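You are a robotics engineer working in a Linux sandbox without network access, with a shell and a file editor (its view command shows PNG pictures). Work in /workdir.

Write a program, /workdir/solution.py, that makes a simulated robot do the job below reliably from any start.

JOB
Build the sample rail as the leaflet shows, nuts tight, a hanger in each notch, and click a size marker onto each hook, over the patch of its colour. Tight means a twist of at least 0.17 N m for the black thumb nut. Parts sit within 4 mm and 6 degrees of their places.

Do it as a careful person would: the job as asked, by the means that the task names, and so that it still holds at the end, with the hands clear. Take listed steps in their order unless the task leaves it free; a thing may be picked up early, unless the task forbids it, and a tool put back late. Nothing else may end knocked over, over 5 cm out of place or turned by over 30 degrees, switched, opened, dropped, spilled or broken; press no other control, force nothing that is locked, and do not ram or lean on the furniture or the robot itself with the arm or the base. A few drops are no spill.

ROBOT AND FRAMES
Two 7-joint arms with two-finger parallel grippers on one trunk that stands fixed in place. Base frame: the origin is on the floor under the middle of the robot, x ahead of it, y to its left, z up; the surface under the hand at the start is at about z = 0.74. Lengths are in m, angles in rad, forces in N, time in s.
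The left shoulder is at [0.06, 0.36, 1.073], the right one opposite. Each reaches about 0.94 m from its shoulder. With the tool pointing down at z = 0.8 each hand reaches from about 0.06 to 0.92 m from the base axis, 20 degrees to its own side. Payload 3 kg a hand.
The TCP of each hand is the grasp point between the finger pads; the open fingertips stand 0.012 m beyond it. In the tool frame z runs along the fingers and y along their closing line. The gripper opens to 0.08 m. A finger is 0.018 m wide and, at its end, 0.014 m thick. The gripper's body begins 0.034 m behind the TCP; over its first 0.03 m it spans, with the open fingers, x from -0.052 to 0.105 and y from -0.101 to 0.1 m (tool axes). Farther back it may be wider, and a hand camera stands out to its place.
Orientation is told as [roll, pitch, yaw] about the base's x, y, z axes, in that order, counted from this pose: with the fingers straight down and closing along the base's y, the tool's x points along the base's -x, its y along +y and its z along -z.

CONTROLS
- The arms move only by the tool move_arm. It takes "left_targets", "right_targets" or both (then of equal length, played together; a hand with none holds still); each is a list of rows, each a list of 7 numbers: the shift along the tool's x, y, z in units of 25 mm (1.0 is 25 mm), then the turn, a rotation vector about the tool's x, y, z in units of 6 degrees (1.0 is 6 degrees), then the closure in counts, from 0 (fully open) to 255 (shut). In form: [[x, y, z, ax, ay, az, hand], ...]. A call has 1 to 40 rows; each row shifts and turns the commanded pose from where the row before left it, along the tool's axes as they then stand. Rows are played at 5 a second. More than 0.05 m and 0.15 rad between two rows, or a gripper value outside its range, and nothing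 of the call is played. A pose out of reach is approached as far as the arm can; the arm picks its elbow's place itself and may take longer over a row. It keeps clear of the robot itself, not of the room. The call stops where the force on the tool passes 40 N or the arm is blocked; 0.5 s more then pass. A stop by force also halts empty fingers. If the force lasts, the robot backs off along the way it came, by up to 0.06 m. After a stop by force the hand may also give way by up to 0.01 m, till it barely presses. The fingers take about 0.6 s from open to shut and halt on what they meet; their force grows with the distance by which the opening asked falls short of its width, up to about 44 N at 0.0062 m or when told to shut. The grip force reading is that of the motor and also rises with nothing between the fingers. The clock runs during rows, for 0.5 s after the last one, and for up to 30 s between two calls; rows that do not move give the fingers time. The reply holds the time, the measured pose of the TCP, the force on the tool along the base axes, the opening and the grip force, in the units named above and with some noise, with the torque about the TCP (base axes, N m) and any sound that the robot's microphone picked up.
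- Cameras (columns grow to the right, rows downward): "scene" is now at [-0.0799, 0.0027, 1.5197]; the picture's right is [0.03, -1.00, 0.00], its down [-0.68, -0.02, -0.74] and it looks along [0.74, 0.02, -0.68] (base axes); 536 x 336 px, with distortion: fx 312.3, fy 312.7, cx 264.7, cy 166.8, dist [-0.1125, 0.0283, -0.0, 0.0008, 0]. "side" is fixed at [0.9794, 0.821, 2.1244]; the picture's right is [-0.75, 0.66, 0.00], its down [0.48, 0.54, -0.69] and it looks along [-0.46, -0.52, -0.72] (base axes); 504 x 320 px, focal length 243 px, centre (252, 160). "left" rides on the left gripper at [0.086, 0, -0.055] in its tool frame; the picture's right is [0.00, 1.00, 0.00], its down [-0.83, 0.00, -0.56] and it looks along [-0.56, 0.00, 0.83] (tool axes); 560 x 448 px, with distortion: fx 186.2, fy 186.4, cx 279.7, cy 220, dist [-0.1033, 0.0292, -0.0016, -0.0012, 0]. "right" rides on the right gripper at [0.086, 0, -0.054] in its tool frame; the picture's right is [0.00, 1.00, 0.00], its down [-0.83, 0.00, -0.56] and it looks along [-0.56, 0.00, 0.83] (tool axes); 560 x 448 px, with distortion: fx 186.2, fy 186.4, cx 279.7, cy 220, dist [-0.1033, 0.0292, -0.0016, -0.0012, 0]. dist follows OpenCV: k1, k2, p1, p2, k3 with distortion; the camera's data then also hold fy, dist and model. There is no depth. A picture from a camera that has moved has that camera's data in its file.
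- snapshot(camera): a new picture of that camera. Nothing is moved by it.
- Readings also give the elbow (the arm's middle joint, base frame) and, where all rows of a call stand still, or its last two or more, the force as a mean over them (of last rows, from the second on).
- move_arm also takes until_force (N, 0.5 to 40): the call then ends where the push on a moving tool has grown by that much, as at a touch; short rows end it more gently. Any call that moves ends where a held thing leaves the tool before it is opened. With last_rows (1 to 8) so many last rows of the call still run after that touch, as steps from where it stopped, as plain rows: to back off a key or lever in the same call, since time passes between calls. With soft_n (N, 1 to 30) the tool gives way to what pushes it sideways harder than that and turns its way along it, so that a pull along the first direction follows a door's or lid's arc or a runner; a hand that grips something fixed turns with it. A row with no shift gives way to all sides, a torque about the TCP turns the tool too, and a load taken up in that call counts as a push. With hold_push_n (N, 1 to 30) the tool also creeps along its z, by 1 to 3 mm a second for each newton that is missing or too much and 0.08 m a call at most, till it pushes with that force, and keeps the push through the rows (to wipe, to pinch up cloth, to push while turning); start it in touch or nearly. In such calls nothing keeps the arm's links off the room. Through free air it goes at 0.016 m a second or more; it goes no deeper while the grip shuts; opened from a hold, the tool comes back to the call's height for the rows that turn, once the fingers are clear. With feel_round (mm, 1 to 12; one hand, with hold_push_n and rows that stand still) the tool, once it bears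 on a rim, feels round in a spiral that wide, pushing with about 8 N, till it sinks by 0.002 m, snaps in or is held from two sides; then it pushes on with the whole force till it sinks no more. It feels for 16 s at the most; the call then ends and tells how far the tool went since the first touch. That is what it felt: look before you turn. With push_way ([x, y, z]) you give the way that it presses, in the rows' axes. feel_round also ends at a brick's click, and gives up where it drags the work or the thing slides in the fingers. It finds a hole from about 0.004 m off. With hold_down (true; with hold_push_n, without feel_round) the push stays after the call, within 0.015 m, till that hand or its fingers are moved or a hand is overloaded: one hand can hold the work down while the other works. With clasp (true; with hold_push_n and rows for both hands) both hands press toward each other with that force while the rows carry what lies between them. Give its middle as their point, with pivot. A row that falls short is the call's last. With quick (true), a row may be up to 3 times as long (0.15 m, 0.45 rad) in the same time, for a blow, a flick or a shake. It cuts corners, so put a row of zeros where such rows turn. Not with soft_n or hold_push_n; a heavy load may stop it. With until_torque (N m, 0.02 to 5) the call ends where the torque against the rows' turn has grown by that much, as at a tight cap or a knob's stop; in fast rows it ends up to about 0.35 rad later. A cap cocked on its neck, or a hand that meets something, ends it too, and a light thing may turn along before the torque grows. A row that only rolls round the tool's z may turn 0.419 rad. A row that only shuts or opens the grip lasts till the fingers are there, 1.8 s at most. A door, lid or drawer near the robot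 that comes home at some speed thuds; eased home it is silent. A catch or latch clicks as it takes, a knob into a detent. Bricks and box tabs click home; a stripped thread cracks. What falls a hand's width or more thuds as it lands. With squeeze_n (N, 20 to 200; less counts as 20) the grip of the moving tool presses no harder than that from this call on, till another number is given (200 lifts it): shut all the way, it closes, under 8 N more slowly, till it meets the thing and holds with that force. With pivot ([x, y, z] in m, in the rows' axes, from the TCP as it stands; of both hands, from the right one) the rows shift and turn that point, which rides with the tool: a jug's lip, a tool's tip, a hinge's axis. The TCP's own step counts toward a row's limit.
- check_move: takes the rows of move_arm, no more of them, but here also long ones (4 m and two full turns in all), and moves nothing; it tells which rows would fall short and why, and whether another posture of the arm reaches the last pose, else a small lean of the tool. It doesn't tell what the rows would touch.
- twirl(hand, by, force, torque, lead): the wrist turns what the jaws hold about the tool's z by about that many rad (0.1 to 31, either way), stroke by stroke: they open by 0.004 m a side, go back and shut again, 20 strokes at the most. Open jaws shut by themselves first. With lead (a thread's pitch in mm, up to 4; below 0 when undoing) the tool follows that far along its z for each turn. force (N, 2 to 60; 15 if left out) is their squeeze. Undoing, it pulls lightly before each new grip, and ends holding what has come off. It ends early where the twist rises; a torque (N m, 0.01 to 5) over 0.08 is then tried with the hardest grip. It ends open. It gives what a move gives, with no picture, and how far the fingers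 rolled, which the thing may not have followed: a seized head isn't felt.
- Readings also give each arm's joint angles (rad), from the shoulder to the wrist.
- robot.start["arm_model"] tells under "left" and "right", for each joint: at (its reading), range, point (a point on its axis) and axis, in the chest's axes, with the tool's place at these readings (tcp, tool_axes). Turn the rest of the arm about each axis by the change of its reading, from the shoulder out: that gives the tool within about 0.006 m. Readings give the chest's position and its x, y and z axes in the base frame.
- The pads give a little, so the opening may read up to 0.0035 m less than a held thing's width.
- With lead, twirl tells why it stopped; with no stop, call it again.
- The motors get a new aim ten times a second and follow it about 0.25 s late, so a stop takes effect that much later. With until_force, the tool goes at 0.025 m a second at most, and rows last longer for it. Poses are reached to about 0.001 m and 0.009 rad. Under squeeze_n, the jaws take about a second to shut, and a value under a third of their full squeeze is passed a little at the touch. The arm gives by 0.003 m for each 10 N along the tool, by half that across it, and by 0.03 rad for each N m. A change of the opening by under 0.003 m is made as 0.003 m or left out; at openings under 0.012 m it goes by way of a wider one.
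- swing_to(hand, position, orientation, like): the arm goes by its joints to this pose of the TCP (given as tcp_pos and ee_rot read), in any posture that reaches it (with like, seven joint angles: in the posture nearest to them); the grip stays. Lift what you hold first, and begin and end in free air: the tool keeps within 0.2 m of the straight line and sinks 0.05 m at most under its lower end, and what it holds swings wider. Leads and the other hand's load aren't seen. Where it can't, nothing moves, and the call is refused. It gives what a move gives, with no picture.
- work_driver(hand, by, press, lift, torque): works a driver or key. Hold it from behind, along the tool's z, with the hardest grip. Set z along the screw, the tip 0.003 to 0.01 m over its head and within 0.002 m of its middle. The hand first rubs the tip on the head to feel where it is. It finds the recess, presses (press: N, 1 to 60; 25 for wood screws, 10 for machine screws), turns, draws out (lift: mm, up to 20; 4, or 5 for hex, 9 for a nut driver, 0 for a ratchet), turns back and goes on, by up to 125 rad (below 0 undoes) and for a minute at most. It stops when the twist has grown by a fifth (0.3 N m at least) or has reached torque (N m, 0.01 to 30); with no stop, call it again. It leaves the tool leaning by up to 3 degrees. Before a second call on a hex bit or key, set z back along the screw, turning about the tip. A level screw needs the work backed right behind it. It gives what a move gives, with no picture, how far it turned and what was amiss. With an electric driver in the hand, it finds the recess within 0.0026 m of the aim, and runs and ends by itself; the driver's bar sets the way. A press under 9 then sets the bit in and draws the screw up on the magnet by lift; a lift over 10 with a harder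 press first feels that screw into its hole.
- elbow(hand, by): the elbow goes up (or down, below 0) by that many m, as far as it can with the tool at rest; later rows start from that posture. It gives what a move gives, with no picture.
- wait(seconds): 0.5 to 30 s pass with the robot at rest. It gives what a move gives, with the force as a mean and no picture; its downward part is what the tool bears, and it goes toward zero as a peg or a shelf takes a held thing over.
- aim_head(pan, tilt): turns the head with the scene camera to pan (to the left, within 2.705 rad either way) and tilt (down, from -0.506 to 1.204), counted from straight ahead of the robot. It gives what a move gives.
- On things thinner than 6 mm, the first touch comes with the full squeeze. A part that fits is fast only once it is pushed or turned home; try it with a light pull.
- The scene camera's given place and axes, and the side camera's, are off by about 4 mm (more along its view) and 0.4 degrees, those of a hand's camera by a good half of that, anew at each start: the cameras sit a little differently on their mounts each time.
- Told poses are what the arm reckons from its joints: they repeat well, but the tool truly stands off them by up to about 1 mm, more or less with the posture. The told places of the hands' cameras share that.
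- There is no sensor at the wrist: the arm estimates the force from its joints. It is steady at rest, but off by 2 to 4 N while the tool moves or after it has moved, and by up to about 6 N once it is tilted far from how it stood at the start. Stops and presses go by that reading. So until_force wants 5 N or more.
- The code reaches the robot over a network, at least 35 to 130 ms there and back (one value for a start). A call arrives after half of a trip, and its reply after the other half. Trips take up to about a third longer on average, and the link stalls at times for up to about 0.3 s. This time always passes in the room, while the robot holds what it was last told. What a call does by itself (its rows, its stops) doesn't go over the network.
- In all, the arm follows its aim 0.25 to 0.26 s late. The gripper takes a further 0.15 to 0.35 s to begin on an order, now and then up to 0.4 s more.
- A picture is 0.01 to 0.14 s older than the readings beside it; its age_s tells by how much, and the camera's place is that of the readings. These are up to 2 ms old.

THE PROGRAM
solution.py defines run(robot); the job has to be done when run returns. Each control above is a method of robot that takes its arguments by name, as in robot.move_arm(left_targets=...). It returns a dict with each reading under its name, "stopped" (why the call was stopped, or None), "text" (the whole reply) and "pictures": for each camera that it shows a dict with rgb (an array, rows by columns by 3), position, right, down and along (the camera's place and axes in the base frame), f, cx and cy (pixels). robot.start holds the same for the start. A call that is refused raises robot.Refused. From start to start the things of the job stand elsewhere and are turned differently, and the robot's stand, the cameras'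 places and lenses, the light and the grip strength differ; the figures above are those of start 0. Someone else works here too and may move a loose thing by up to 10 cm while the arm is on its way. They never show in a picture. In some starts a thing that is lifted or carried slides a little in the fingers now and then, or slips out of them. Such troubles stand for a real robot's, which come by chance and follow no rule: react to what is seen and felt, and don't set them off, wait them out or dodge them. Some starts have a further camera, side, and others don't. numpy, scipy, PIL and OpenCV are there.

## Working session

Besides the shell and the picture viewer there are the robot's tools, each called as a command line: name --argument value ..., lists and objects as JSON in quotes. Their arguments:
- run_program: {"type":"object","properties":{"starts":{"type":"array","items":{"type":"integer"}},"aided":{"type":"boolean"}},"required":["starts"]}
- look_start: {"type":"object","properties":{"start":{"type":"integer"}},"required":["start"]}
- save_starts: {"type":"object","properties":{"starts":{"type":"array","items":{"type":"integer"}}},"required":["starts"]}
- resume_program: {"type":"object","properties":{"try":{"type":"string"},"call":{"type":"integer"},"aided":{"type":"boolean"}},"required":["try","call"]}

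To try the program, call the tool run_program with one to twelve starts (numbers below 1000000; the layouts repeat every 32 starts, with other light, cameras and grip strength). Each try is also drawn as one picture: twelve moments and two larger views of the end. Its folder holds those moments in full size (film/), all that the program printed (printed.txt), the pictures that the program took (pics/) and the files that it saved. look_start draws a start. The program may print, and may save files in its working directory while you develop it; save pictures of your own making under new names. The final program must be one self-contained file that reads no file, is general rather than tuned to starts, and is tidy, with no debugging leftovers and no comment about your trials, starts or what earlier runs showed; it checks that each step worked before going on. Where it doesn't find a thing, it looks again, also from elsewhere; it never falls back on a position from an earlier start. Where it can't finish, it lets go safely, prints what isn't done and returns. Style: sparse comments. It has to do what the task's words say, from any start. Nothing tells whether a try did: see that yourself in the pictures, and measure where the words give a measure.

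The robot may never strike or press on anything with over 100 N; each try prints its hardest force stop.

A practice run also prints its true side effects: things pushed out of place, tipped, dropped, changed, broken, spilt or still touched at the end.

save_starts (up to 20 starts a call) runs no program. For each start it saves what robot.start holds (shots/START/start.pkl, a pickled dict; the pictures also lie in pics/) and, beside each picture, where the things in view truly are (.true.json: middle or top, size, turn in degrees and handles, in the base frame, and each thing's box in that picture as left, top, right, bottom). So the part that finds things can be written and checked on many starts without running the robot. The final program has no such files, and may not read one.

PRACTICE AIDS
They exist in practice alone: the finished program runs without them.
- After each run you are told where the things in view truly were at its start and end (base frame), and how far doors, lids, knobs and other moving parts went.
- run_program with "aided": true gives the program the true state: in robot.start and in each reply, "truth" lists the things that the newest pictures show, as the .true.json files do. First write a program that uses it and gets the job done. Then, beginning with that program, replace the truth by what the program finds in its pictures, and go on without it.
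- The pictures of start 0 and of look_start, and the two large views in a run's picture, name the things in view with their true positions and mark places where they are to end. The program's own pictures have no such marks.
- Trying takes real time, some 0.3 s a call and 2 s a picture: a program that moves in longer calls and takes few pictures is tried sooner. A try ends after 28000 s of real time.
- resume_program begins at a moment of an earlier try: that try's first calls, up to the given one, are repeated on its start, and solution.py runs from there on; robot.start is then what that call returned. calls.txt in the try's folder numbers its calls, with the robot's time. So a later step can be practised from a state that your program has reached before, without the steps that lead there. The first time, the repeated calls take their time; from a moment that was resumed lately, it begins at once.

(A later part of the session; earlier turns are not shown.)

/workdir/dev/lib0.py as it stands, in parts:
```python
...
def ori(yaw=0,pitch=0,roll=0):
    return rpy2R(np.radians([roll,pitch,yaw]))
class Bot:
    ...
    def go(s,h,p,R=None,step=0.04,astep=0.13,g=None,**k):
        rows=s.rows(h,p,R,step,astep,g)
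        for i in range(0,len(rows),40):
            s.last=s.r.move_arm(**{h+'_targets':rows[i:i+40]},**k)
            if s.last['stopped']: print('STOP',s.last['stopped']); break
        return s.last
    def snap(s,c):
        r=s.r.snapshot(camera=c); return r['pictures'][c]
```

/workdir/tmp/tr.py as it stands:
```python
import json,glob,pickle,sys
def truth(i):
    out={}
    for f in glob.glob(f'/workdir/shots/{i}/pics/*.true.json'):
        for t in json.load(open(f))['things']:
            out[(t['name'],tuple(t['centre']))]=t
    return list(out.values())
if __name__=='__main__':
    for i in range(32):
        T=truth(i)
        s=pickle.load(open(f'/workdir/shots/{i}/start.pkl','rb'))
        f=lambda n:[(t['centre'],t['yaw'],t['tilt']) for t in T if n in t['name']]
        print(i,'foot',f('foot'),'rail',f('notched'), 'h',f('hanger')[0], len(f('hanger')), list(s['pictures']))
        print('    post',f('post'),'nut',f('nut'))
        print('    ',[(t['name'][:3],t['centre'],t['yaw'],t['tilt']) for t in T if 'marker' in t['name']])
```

```bash
cd /workdir; cat > dev/mont.py <<'E'
import sys,cv2,numpy as np,glob
def mont(files,out,cols=3,s=1.0,crop=None):
    ims=[]
    for f in files:
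        im=cv2.imread(f) if isinstance(f,str) else f
        if crop: im=im[crop[1]:crop[3],crop[0]:crop[2]]
        im=cv2.resize(im,None,fx=s,fy=s,interpolation=cv2.INTER_CUBIC if s>=1 else cv2.INTER_AREA)
        if isinstance(f,str): cv2.putText(im,f.split('/')[-1][:-4],(3,14),0,0.5,(0,255,255),1)
        ims.append(im)
    H=max(i.shape[0] for i in ims);W=max(i.shape[1] for i in ims)
    o=np.zeros((H*((len(ims)+cols-1)//cols),W*cols,3),np.uint8)
    for k,i in enumerate(ims): o[k//cols*H:k//cols*H+i.shape[0],k%cols*W:k%cols*W+i.shape[1]]=i
    cv2.imwrite(out,o)
if __name__=='__main__':
    import argparse
    a=argparse.ArgumentParser(); a.add_argument('f',nargs='+'); a.add_argument('-o',default='/workdir/tmp/a.png'); a.add_argument('-c',type=int,default=3); a.add_argument('-s',type=float,default=1); a.add_argument('-r',default=None)
    a=a.parse_args(); mont(a.f,a.o,a.c,a.s,[int(x) for x in a.r.split(',')] if a.r else None)
E
ls runs/004_start0/pics/*.png | tail -n +5 > tmp/l; python3 dev/mont.py $(head -6 tmp/l) -c 2 -s 1.7 -r 0,0,560,360; python3 dev/mont.py $(sed -n '7,11p;13p' tmp/l) -c 2 -s 1.7 -r 0,0,560,360 -o tmp/b.png;  python3 dev/mont.py $(sed -n '14,17p' tmp/l) -c 2 -s 1.7 -r 0,0,560,360 -o tmp/c.png
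```

```text
(no output)
```

View /workdir/tmp/a.png

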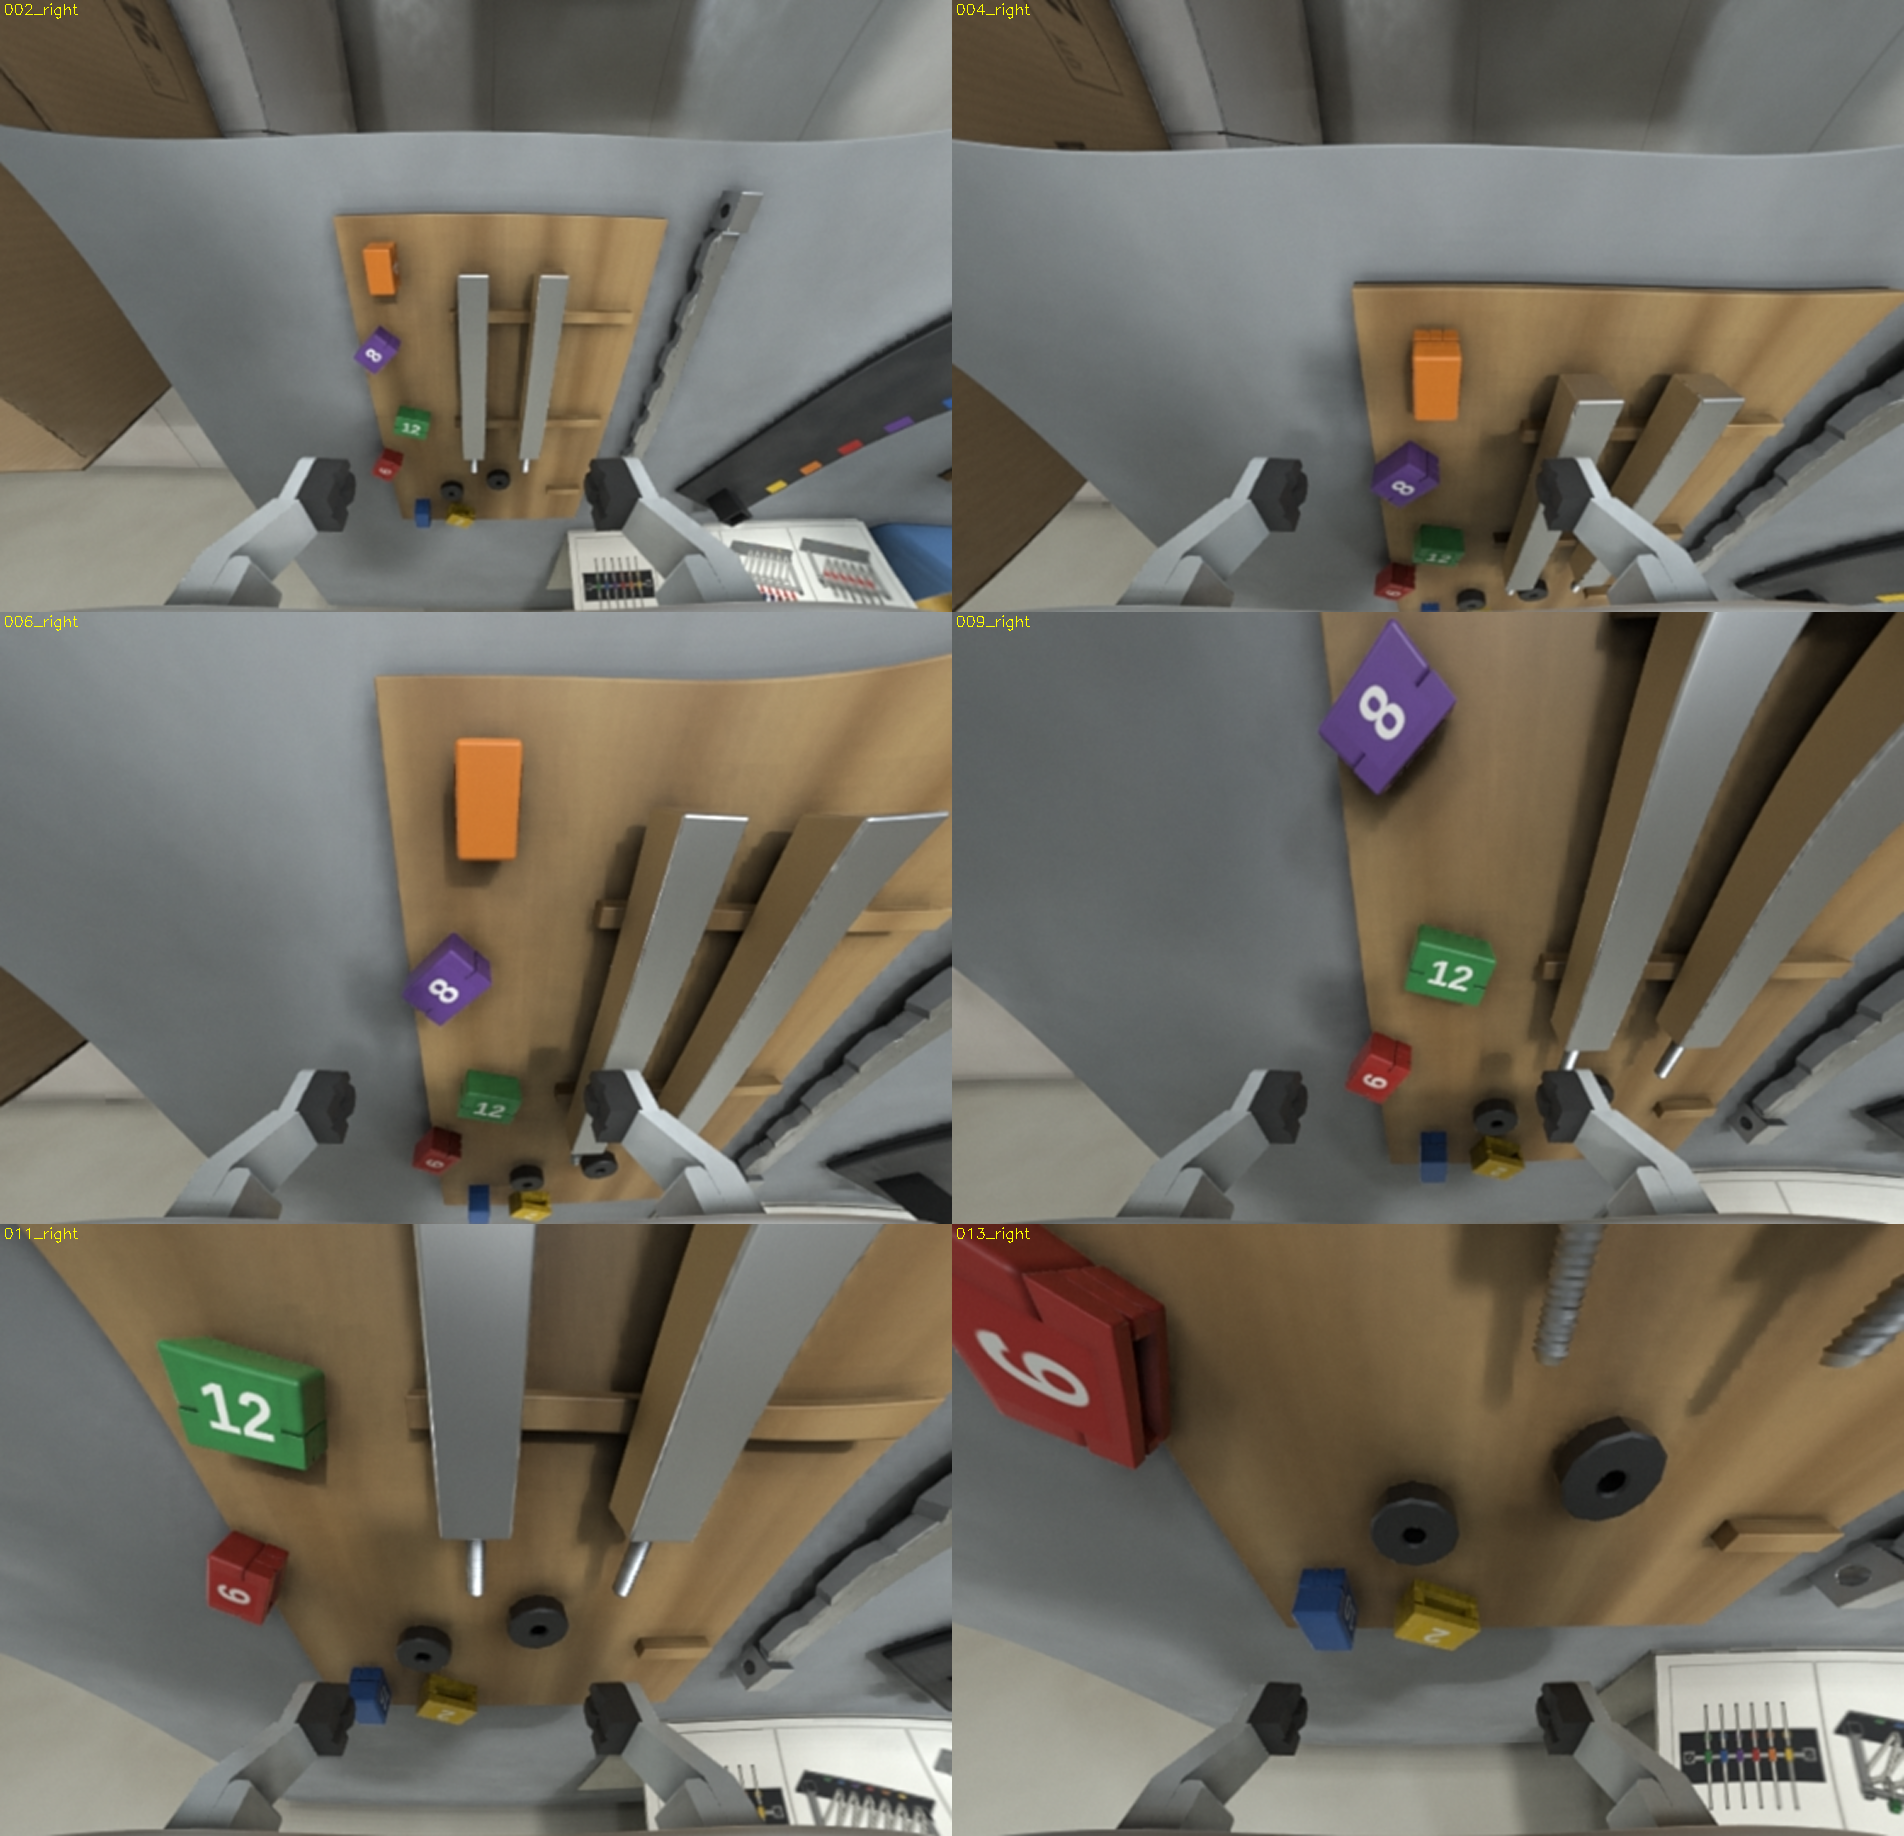

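View /workdir/tmp/b.png

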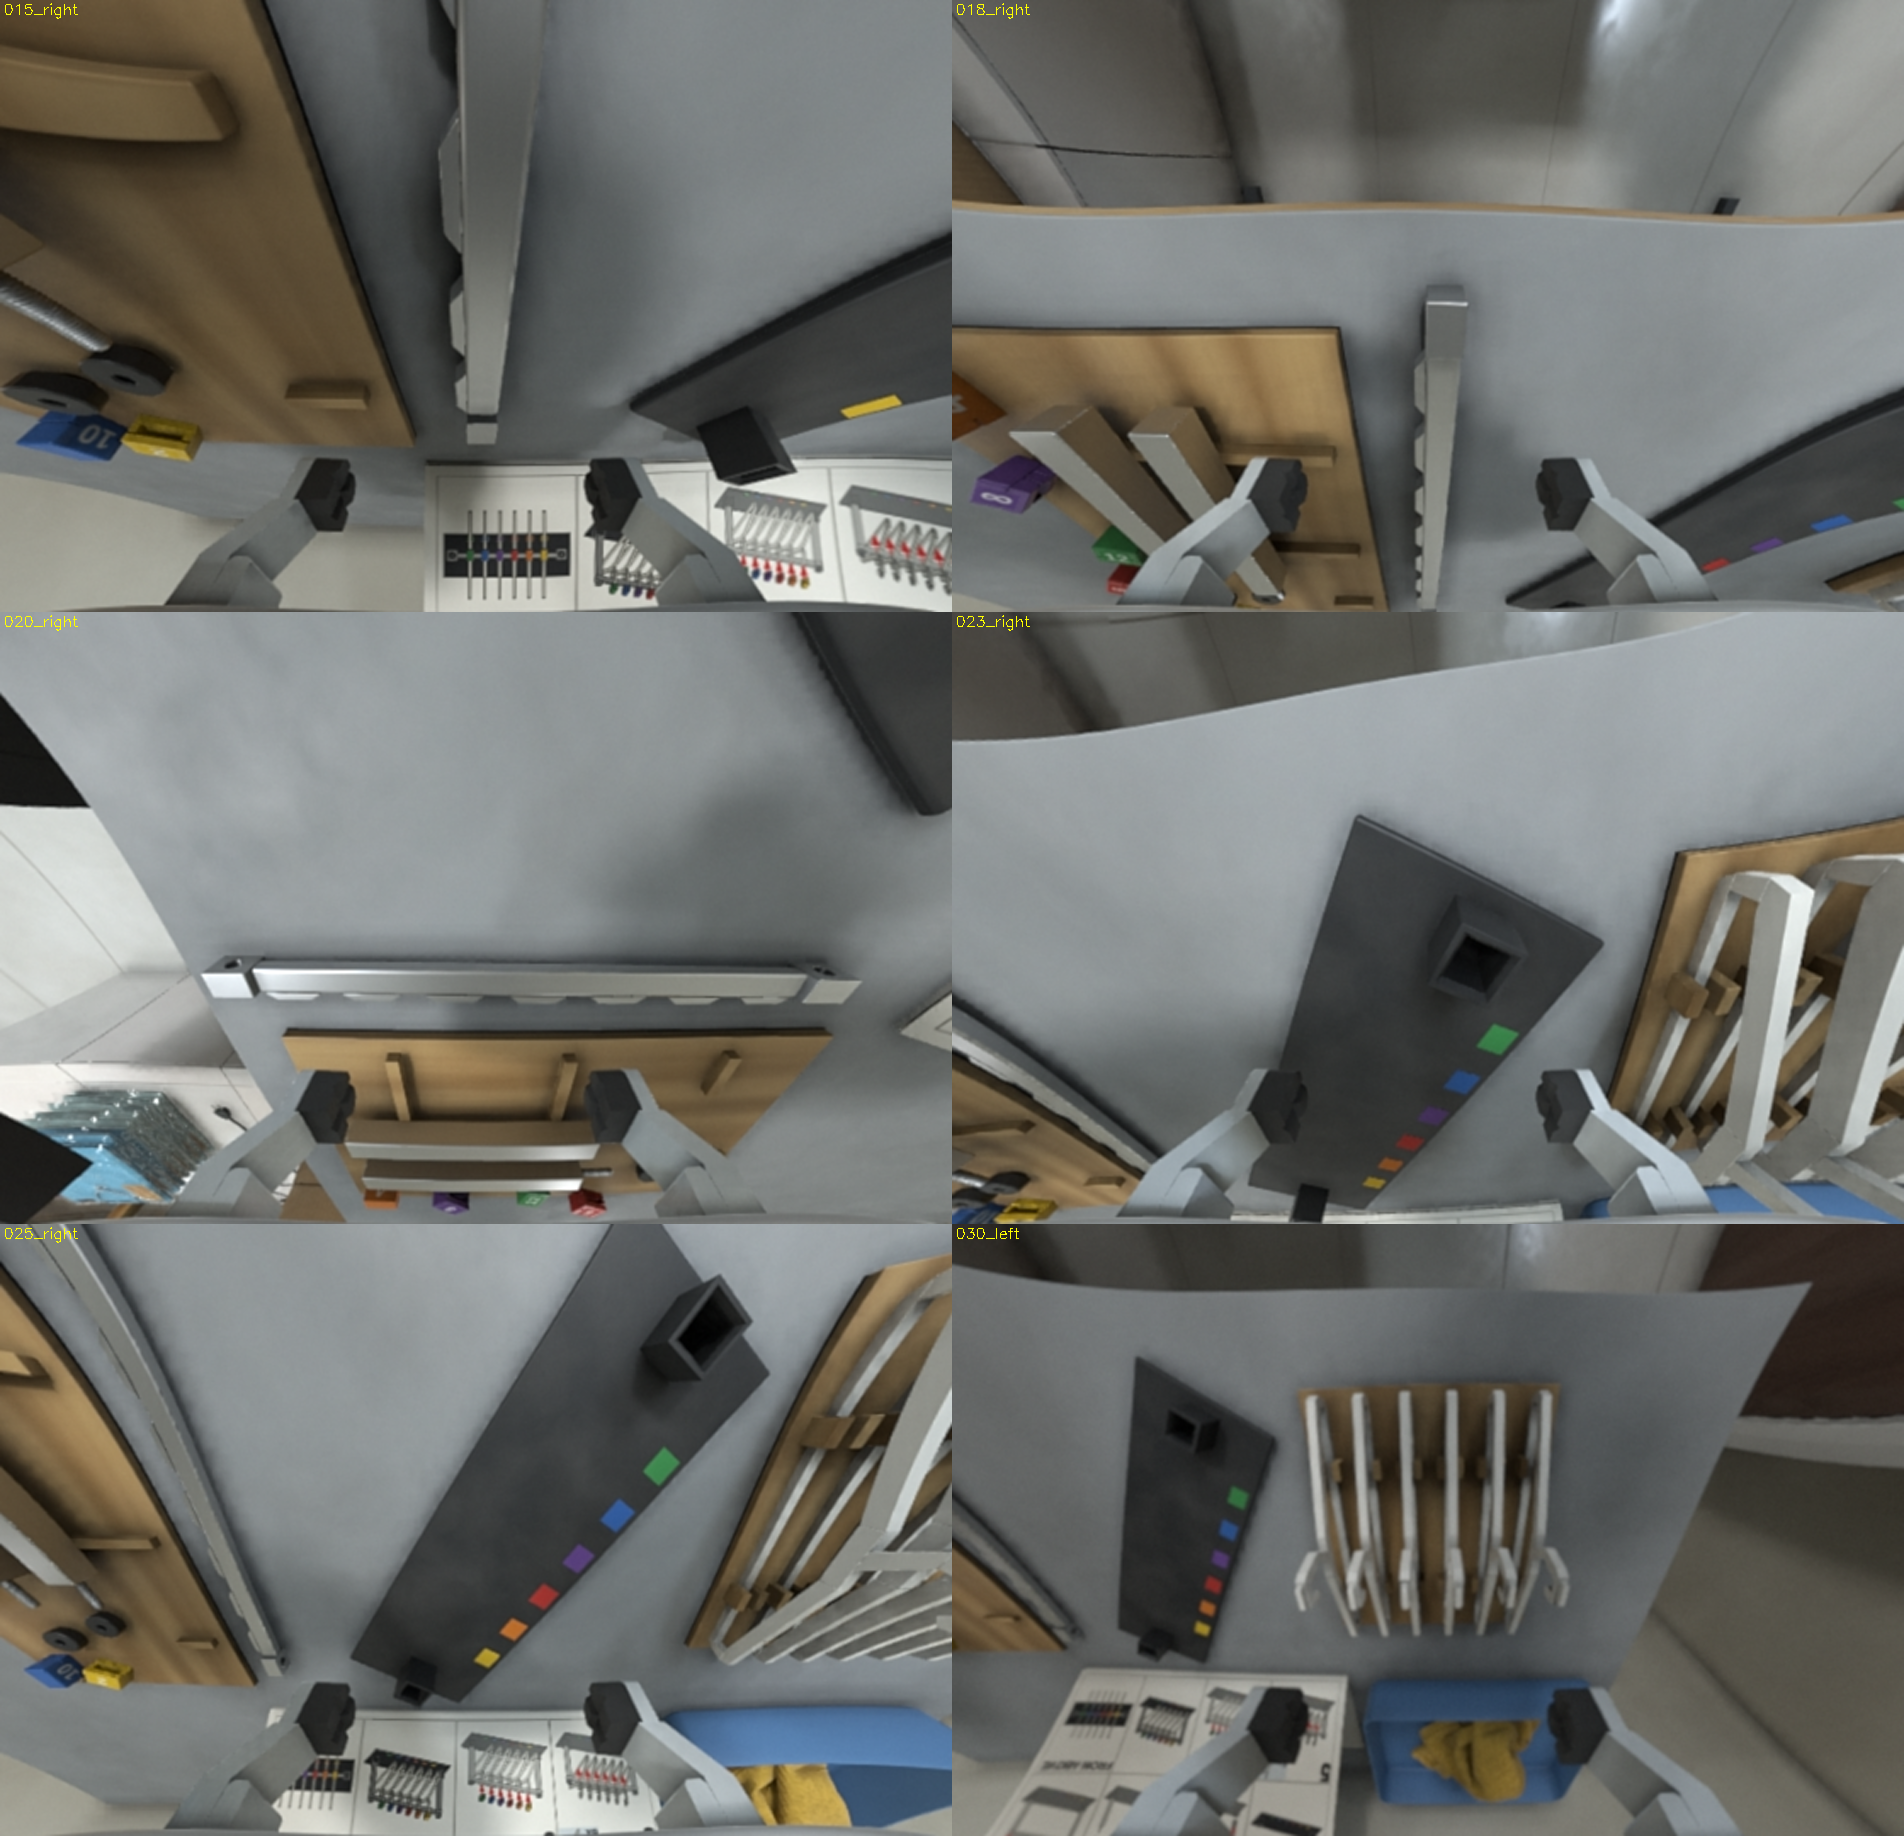

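View /workdir/tmp/c.png

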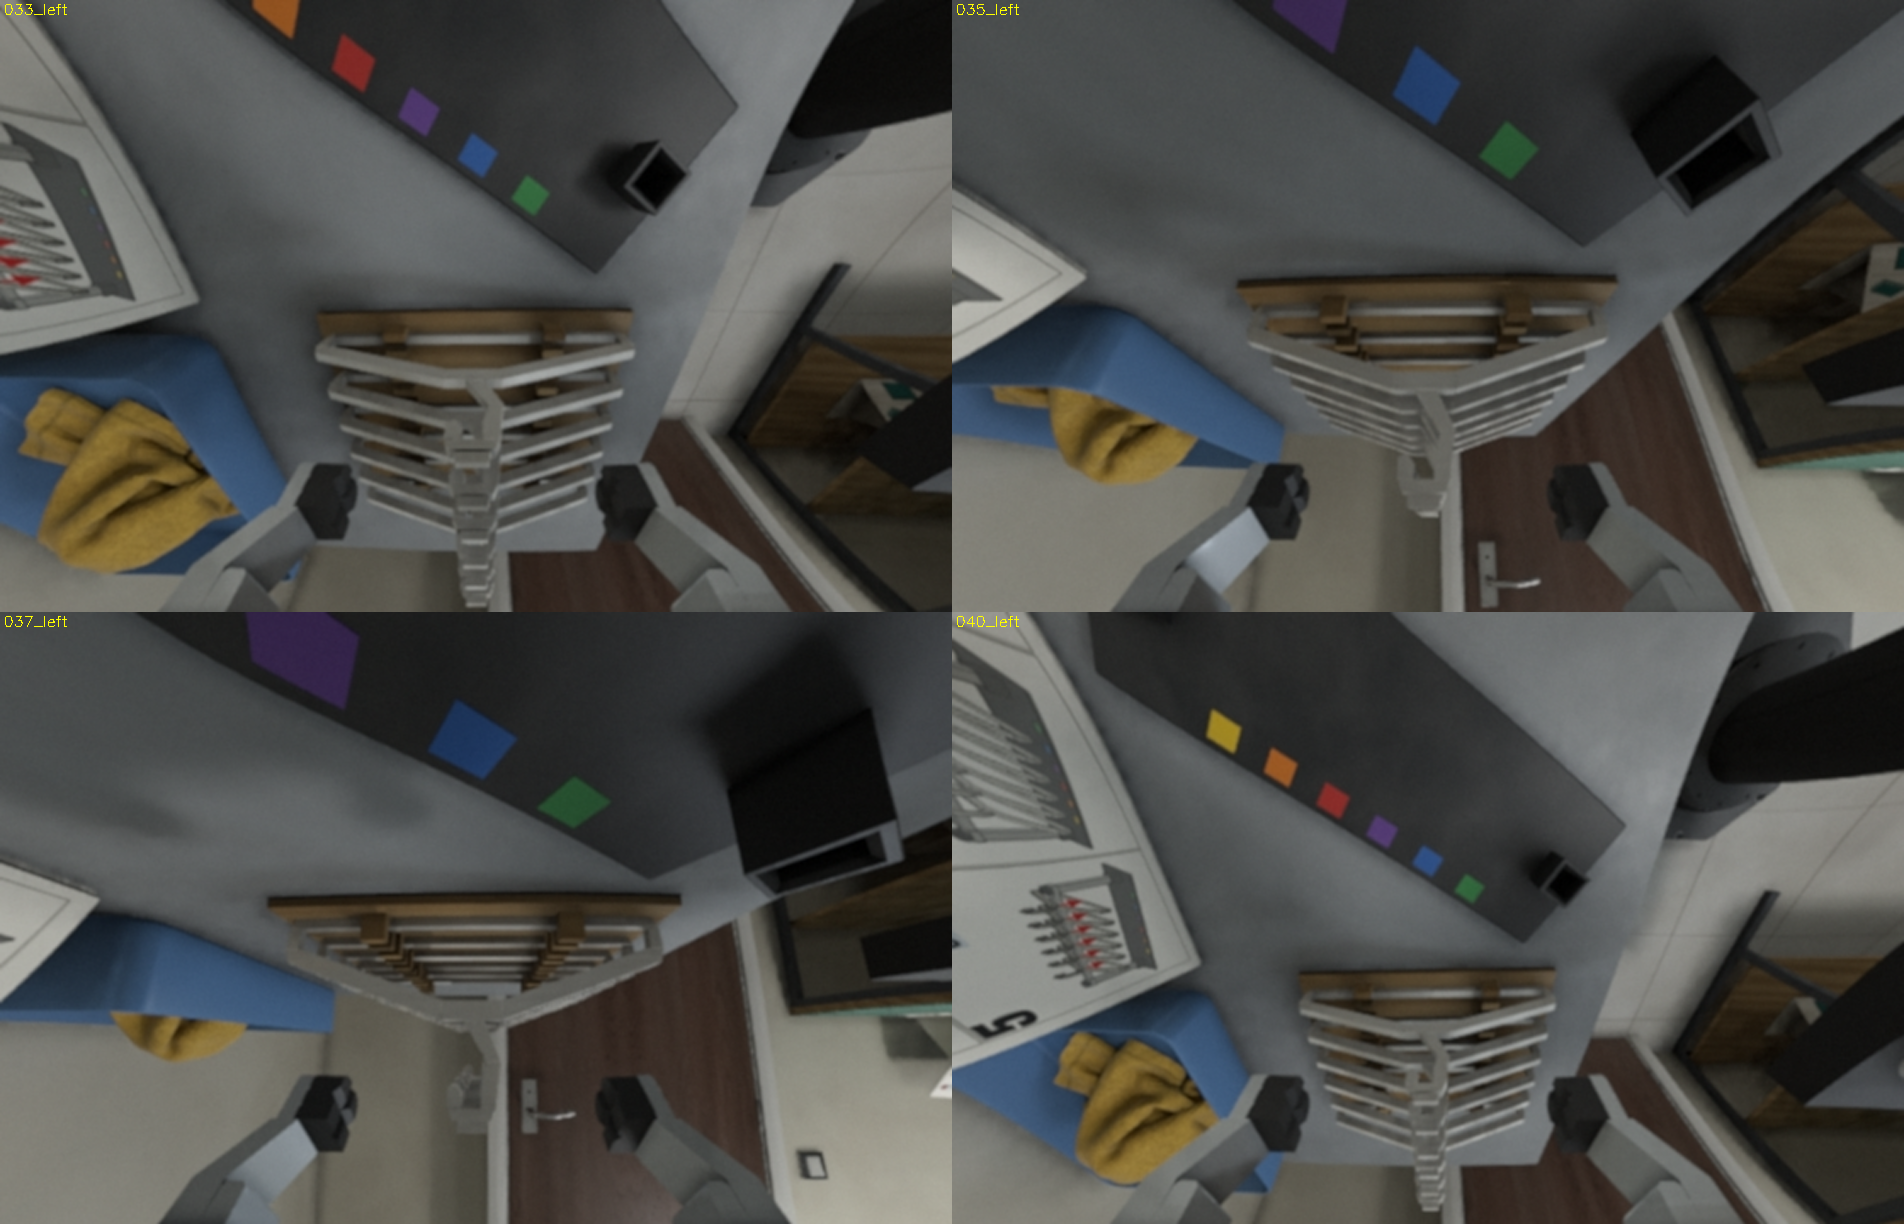

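```bash
cd /workdir
cat dev/lib0.py > solution.py; cat >> solution.py <<'E'
def run(robot):
    b=Bot(robot); P={}
    def show(r,h): print('  ',r['time'],r[h+'_tcp_pos'],r[h+'_ee_rot'],r[h+'_ft_force'],r[h+'_wrist_torque'],r[h+'_finger_gap'],r[h+'_gripper_force'],r['stopped'],[l for l in r['text'].split('\n') if 'reach' in l or 'sound' in l])
    def v(h,p,R):
        r=b.go(h,p,R); b.last=robot.wait(seconds=0.6); show(b.last,h); b.snap(h)
    b.go('left',[0.5,0.5,1.1],ori(0))
    for p,R in [([0.72,0.0,0.92],ori(30)),([0.76,0.02,0.86],ori(45)),([0.74,0.06,0.88],ori(100)),([0.72,0.04,0.9],ori(170)),([0.70,0.05,0.9],ori(-30)),([0.8,0.05,0.9],ori(20,-25)),([0.72,0.05,0.9],ori(120,0,-20))]:
        v('right',p,R)
    b.go('right',[0.7,0.0,1.0],ori(0))
    v('right',[0.93,-0.06,0.86],ori(10,-35))
    b.go('right',[0.7,-0.1,1.0],ori(0))
    b.go('right',[0.5,-0.45,1.1],ori(0))
    for p,R in [([0.72,0.15,0.93],ori(-30)),([0.80,0.1,0.9],ori(-45)),([0.74,0.1,0.92],ori(-100)),([0.72,0.1,0.92],ori(-170)),([0.72,0.10,0.92],ori(30)),([0.8,0.1,0.92],ori(-20,-25))]:
        v('left',p,R)
    v('left',[1.0,0.13,0.84],ori(-10,-45))
    b.go('left',[0.7,0.15,1.0],ori(0))
    print('carry test')
    for i in range(3):
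        r=robot.move_arm(left_targets=[[1,0,0,0,0,0,0]]); show(r,'left')
    for i in range(3):
        r=robot.move_arm(left_targets=[[-1,0,0,0,0,0,0]]); show(r,'left')
    b.last=robot.wait(seconds=1); show(b.last,'left')
    c=np.array([0.762,0.08]); u=np.array([np.cos(np.radians(147)),np.sin(np.radians(147))])
    s=c+0.142*u
    v('left',[*s,0.84],ori(-123))
    b.go('left',[*s,0.80],ori(-123),g=100)
    v('left',[*s,0.768],ori(-123))
    r=robot.move_arm(left_targets=[[0,0,0,0,0,0,255]]*3); b.g['left']=255; b.last=r; show(r,'left')
    b.snap('left')
    v('left',[*s,0.78],ori(-123))
    v('left',[*s,0.80],ori(-123))
    v('left',[*s,0.77],ori(-123))
    for a in (-133,-143,-153,-163,-173):
        b.go('left',[*s,0.77],ori(a),astep=0.05); show(b.last,'left')
    b.snap('left')
    b.go('left',[*s,0.77],None,g=0)
    b.go('left',[*s,0.95],None)
    b.snap('left')
E
```

```text
(no output)
```

run_program --starts '[0]' --aided true

```text
start 0: the program ran to its end; ended at 108 s after 84 calls; force stops 0; side effects: none; picture: runs/005_start0/film.png
truly, at the start (base frame, m): rail foot middle [0.762, 0.08, 0.759], turned 147.0 degrees; rail post middle [0.713, -0.25, 0.765], turned -90.0 degrees; rail post middle [0.713, -0.298, 0.765], turned -90.0 degrees; notched rail middle [0.731, -0.137, 0.749], turned -1.0 degrees; small hanger middle [0.734, 0.453, 0.812], turned 1.0 degrees; small hanger middle [0.734, 0.417, 0.812], turned 1.0 degrees; small hanger middle [0.735, 0.381, 0.812], turned 1.0 degrees; small hanger middle [0.736, 0.345, 0.812], turned 1.0 degrees; small hanger middle [0.737, 0.309, 0.812], turned 1.0 degrees; small hanger middle [0.738, 0.273, 0.812], turned 1.0 degrees; black thumb nut middle [0.832, -0.273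, 0.754], turned -174.0 degrees; black thumb nut middle [0.85, -0.321, 0.754], turned -88.0 degrees; yellow size marker middle [0.897, -0.314, 0.756], turned 62.0 degrees; orange size marker middle [0.62, -0.355, 0.758], turned 0.0 degrees; red size marker middle [0.808, -0.382, 0.756], turned -32.0 degrees; purple size marker middle [0.68, -0.369, 0.756], turned -45.0 degrees
truly, at the end (base frame, m): rail foot middle [0.779, 0.062, 0.759], turned 138.0 degrees; rail post middle [0.713, -0.25, 0.765], turned -90.0 degrees; rail post middle [0.713, -0.298, 0.765], turned -90.0 degrees; notched rail middle [0.731, -0.137, 0.749], turned -1.0 degrees; small hanger middle [0.734, 0.453, 0.812], turned 1.0 degrees; small hanger middle [0.734, 0.417, 0.812], turned 1.0 degrees; small hanger middle [0.735, 0.381, 0.812], turned 1.0 degrees; small hanger middle [0.736, 0.345, 0.812], turned 1.0 degrees; small hanger middle [0.737, 0.309, 0.812], turned 1.0 degrees; small hanger middle [0.738, 0.273, 0.812], turned 1.0 degrees; black thumb nut middle [0.832, -0.273, 0.754], turned -174.0 degrees; black thumb nut middle [0.85, -0.321, 0.754], turned -88.0 degrees; yellow size marker middle [0.897, -0.314, 0.756], turned 62.0 degrees; orange size marker middle [0.62, -0.355, 0.758], turned 0.0 degrees; red size marker middle [0.808, -0.382, 0.756], turned -32.0 degrees; purple size marker middle [0.68, -0.369, 0.756], turned -45.0 degrees
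.1, -0.8, -1.4] [0.03, 0.08, -0.01] 0.0802 0.0 None []
   66.9 [0.7192, 0.1007, 0.9201] [0.002, 0.0, 1.695] [0.5, -1.2, 0.0] [0.1, 0.05, -0.01] 0.0802 0.0 None []
   69.1 [0.7192, 0.1007, 0.9201] [0.002, 0.0, 1.695] [0.5, -1.2, 0.0] [0.11, 0.06, 0.0] 0.0802 0.0 None []
carry test
   71.0 [0.7226, 0.0757, 0.9197] [0.002, 0.0, 1.695] [-0.2, -0.7, -0.3] [0.05, 0.1, -0.04] 0.0802 0.1 None []
   71.9 [0.7253, 0.0504, 0.9193] [0.003, 0.0, 1.693] [0.3, -0.6, -0.8] [0.06, 0.16, 0.0] 0.0802 0.0 None []
   73.0 [0.7284, 0.026, 0.9197] [0.002, 0.0, 1.693] [-0.7, -0.4, -1.1] [-0.07, 0.01, 0.0] 0.0802 0.1 None []
   73.9 [0.7248, 0.0505, 0.9197] [0.002, 0.0, 1.693] [-1.6, -1.5, -0.1] [0.19, -0.14, 0.07] 0.0802 0.0 None []
   74.7 [0.7223, 0.0754, 0.9195] [0.0, 0.0, 1.693] [-0.1, -0.9, -0.9] [0.12, 0.01, -0.01] 0.0802 0.0 None []
   76.2 [0.7195, 0.0991, 0.9192] [-0.001, -0.002, 1.695] [-0.2, -1.2, -0.3] [0.05, 0.0, 0.07] 0.0802 0.0 None []
   77.8 [0.7195, 0.0991, 0.9193] [-0.001, -0.002, 1.695] [-0.1, -1.2, -0.4] [0.05, 0.01, 0.07] 0.0802 0.0 None []
   84.2 [0.6431, 0.1587, 0.84] [0.002, 0.002, -2.152] [0.4, -0.3, -1.0] [0.08, -0.02, 0.08] 0.0802 0.0 None []
   88.0 [0.6423, 0.1575, 0.7681] [-0.001, -0.009, -2.143] [-0.5, -0.6, -0.8] [-0.02, -0.03, 0.08] 0.049 0.1 None []
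   89.8 [0.6398, 0.1592, 0.7668] [0.0, -0.009, -2.142] [-10.0, 4.1, -0.8] [0.07, -0.24, 0.14] 0.027 44.6 None []
   91.9 [0.644, 0.1572, 0.7754] [-0.027, -0.003, -2.145] [-2.1, 1.1, -13.8] [0.23, 0.47, 0.25] 0.027 43.8 None []
   94.0 [0.643, 0.1564, 0.8053] [-0.021, 0.003, -2.148] [0.1, 0.1, -15.8] [0.96, 1.18, 0.13] 0.0289 43.9 None []
   96.2 [0.6446, 0.1565, 0.7706] [0.026, 0.004, -2.152] [-3.3, 3.0, -13.7] [0.37, 0.57, 0.23] 0.0274 44.4 None []
   97.7 [0.6451, 0.1584, 0.771] [0.007, -0.003, -2.279] [2.3, 1.0, -13.7] [0.26, 0.39, 1.37] 0.0293 44.4 None []
   99.4 [0.6432, 0.1571, 0.7707] [0.005, 0.0, -2.492] [0.9, 5.7, -11.2] [0.02, 0.24, 1.22] 0.0331 44.3 None []
   100.8 [0.6428, 0.1578, 0.7705] [0.0, 0.007, -2.677] [1.7, 2.6, -7.8] [0.64, 0.48, 1.15] 0.0357 43.6 None []
   102.2 [0.6417, 0.1568, 0.7703] [0.0, 0.002, -2.857] [-1.2, 5.3, -12.0] [0.07, 0.15, 0.85] 0.0369 44.4 None []
STOP stopped in row 4 (left hand): the held thing left the tool; the commanded pose is now the measured one
   104.3 [0.6405, 0.1534, 0.7725] [0.006, 0.003, -3.046] [-2.2, 0.7, -0.2] [0.15, 0.3, 0.06] 0.0 28.9 stopped in row 4 (left hand): the held thing left the tool; the commanded pose is now the measured one []
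```

```bash
cd /workdir; head -24 runs/005_start0/printed.txt | cut -c1-330; ls runs/005_start0/pics/*.png | tail -n +5 > tmp/l; python3 dev/mont.py $(cat tmp/l) -c 5 -s 0.68 -r 0,0,560,360
```

```text
   5.8 [0.7194, 0.0006, 0.9202] [-0.003, 0.0, 0.524] [-0.7, 0.8, 0.7] [-0.29, -0.12, -0.12] 0.0802 0.0 None []
   8.5 [0.7605, 0.0199, 0.8601] [0.002, -0.005, 0.787] [-1.2, 0.2, 0.1] [-0.37, -0.01, -0.03] 0.0802 0.0 None []
   12.2 [0.7403, 0.0604, 0.8806] [0.0, 0.004, 1.742] [0.1, 0.2, 0.4] [-0.21, -0.09, 0.05] 0.0802 0.1 None []
   16.3 [0.7201, 0.0394, 0.8994] [-0.005, -0.003, 2.969] [0.7, 0.8, 1.2] [-0.01, 0.1, -0.07] 0.0802 0.1 None []
   22.0 [0.7082, 0.0468, 0.8998] [-0.004, 0.002, -1.651] [-1.0, 0.0, -1.1] [-0.03, -0.19, -0.01] 0.0802 0.0 None []
   24.9 [0.7081, 0.046, 0.8998] [-0.004, 0.002, -1.651] [-0.7, 0.7, 0.7] [-0.13, -0.22, -0.04] 0.0802 0.1 None []
   30.8 [0.7204, 0.0494, 0.8993] [-0.346, 0.004, 2.096] [-1.1, 1.4, 0.3] [-0.41, 0.05, 0.04] 0.0802 0.0 None []
   38.5 [0.8991, -0.0518, 0.8784] [0.0, -0.531, 0.157] [-2.1, 1.6, 1.7] [-0.35, -0.01, -0.11] 0.0802 0.0 None []
   48.3 [0.7207, 0.1508, 0.931] [-0.002, -0.002, -0.522] [0.6, -2.5, -1.3] [0.26, 0.16, -0.05] 0.0802 0.1 None []
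   50.9 [0.8007, 0.1001, 0.8994] [0.0, 0.007, -0.784] [-0.3, -1.1, -1.3] [0.06, -0.01, 0.01] 0.0802 0.0 None []
   54.6 [0.7395, 0.1003, 0.9197] [0.007, -0.005, -1.744] [-0.6, -0.8, -2.9] [0.12, 0.03, 0.02] 0.0802 0.1 None []
   58.5 [0.7198, 0.0995, 0.9197] [-0.005, -0.002, -2.971] [-0.3, -1.1, -0.3] [0.06, 0.02, -0.06] 0.0802 0.0 None []
   64.0 [0.7195, 0.0997, 0.9199] [0.002, 0.0, 1.695] [-0.1, -0.8, -1.4] [0.03, 0.08, -0.01] 0.0802 0.0 None []
   66.9 [0.7192, 0.1007, 0.9201] [0.002, 0.0, 1.695] [0.5, -1.2, 0.0] [0.1, 0.05, -0.01] 0.0802 0.0 None []
   69.1 [0.7192, 0.1007, 0.9201] [0.002, 0.0, 1.695] [0.5, -1.2, 0.0] [0.11, 0.06, 0.0] 0.0802 0.0 None []
carry test
   71.0 [0.7226, 0.0757, 0.9197] [0.002, 0.0, 1.695] [-0.2, -0.7, -0.3] [0.05, 0.1, -0.04] 0.0802 0.1 None []
   71.9 [0.7253, 0.0504, 0.9193] [0.003, 0.0, 1.693] [0.3, -0.6, -0.8] [0.06, 0.16, 0.0] 0.0802 0.0 None []
   73.0 [0.7284, 0.026, 0.9197] [0.002, 0.0, 1.693] [-0.7, -0.4, -1.1] [-0.07, 0.01, 0.0] 0.0802 0.1 None []
   73.9 [0.7248, 0.0505, 0.9197] [0.002, 0.0, 1.693] [-1.6, -1.5, -0.1] [0.19, -0.14, 0.07] 0.0802 0.0 None []
   74.7 [0.7223, 0.0754, 0.9195] [0.0, 0.0, 1.693] [-0.1, -0.9, -0.9] [0.12, 0.01, -0.01] 0.0802 0.0 None []
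   76.2 [0.7195, 0.0991, 0.9192] [-0.001, -0.002, 1.695] [-0.2, -1.2, -0.3] [0.05, 0.0, 0.07] 0.0802 0.0 None []
   77.8 [0.7195, 0.0991, 0.9193] [-0.001, -0.002, 1.695] [-0.1, -1.2, -0.4] [0.05, 0.01, 0.07] 0.0802 0.0 None []
   84.2 [0.6431, 0.1587, 0.84] [0.002, 0.002, -2.152] [0.4, -0.3, -1.0] [0.08, -0.02, 0.08] 0.0802 0.0 None []
```

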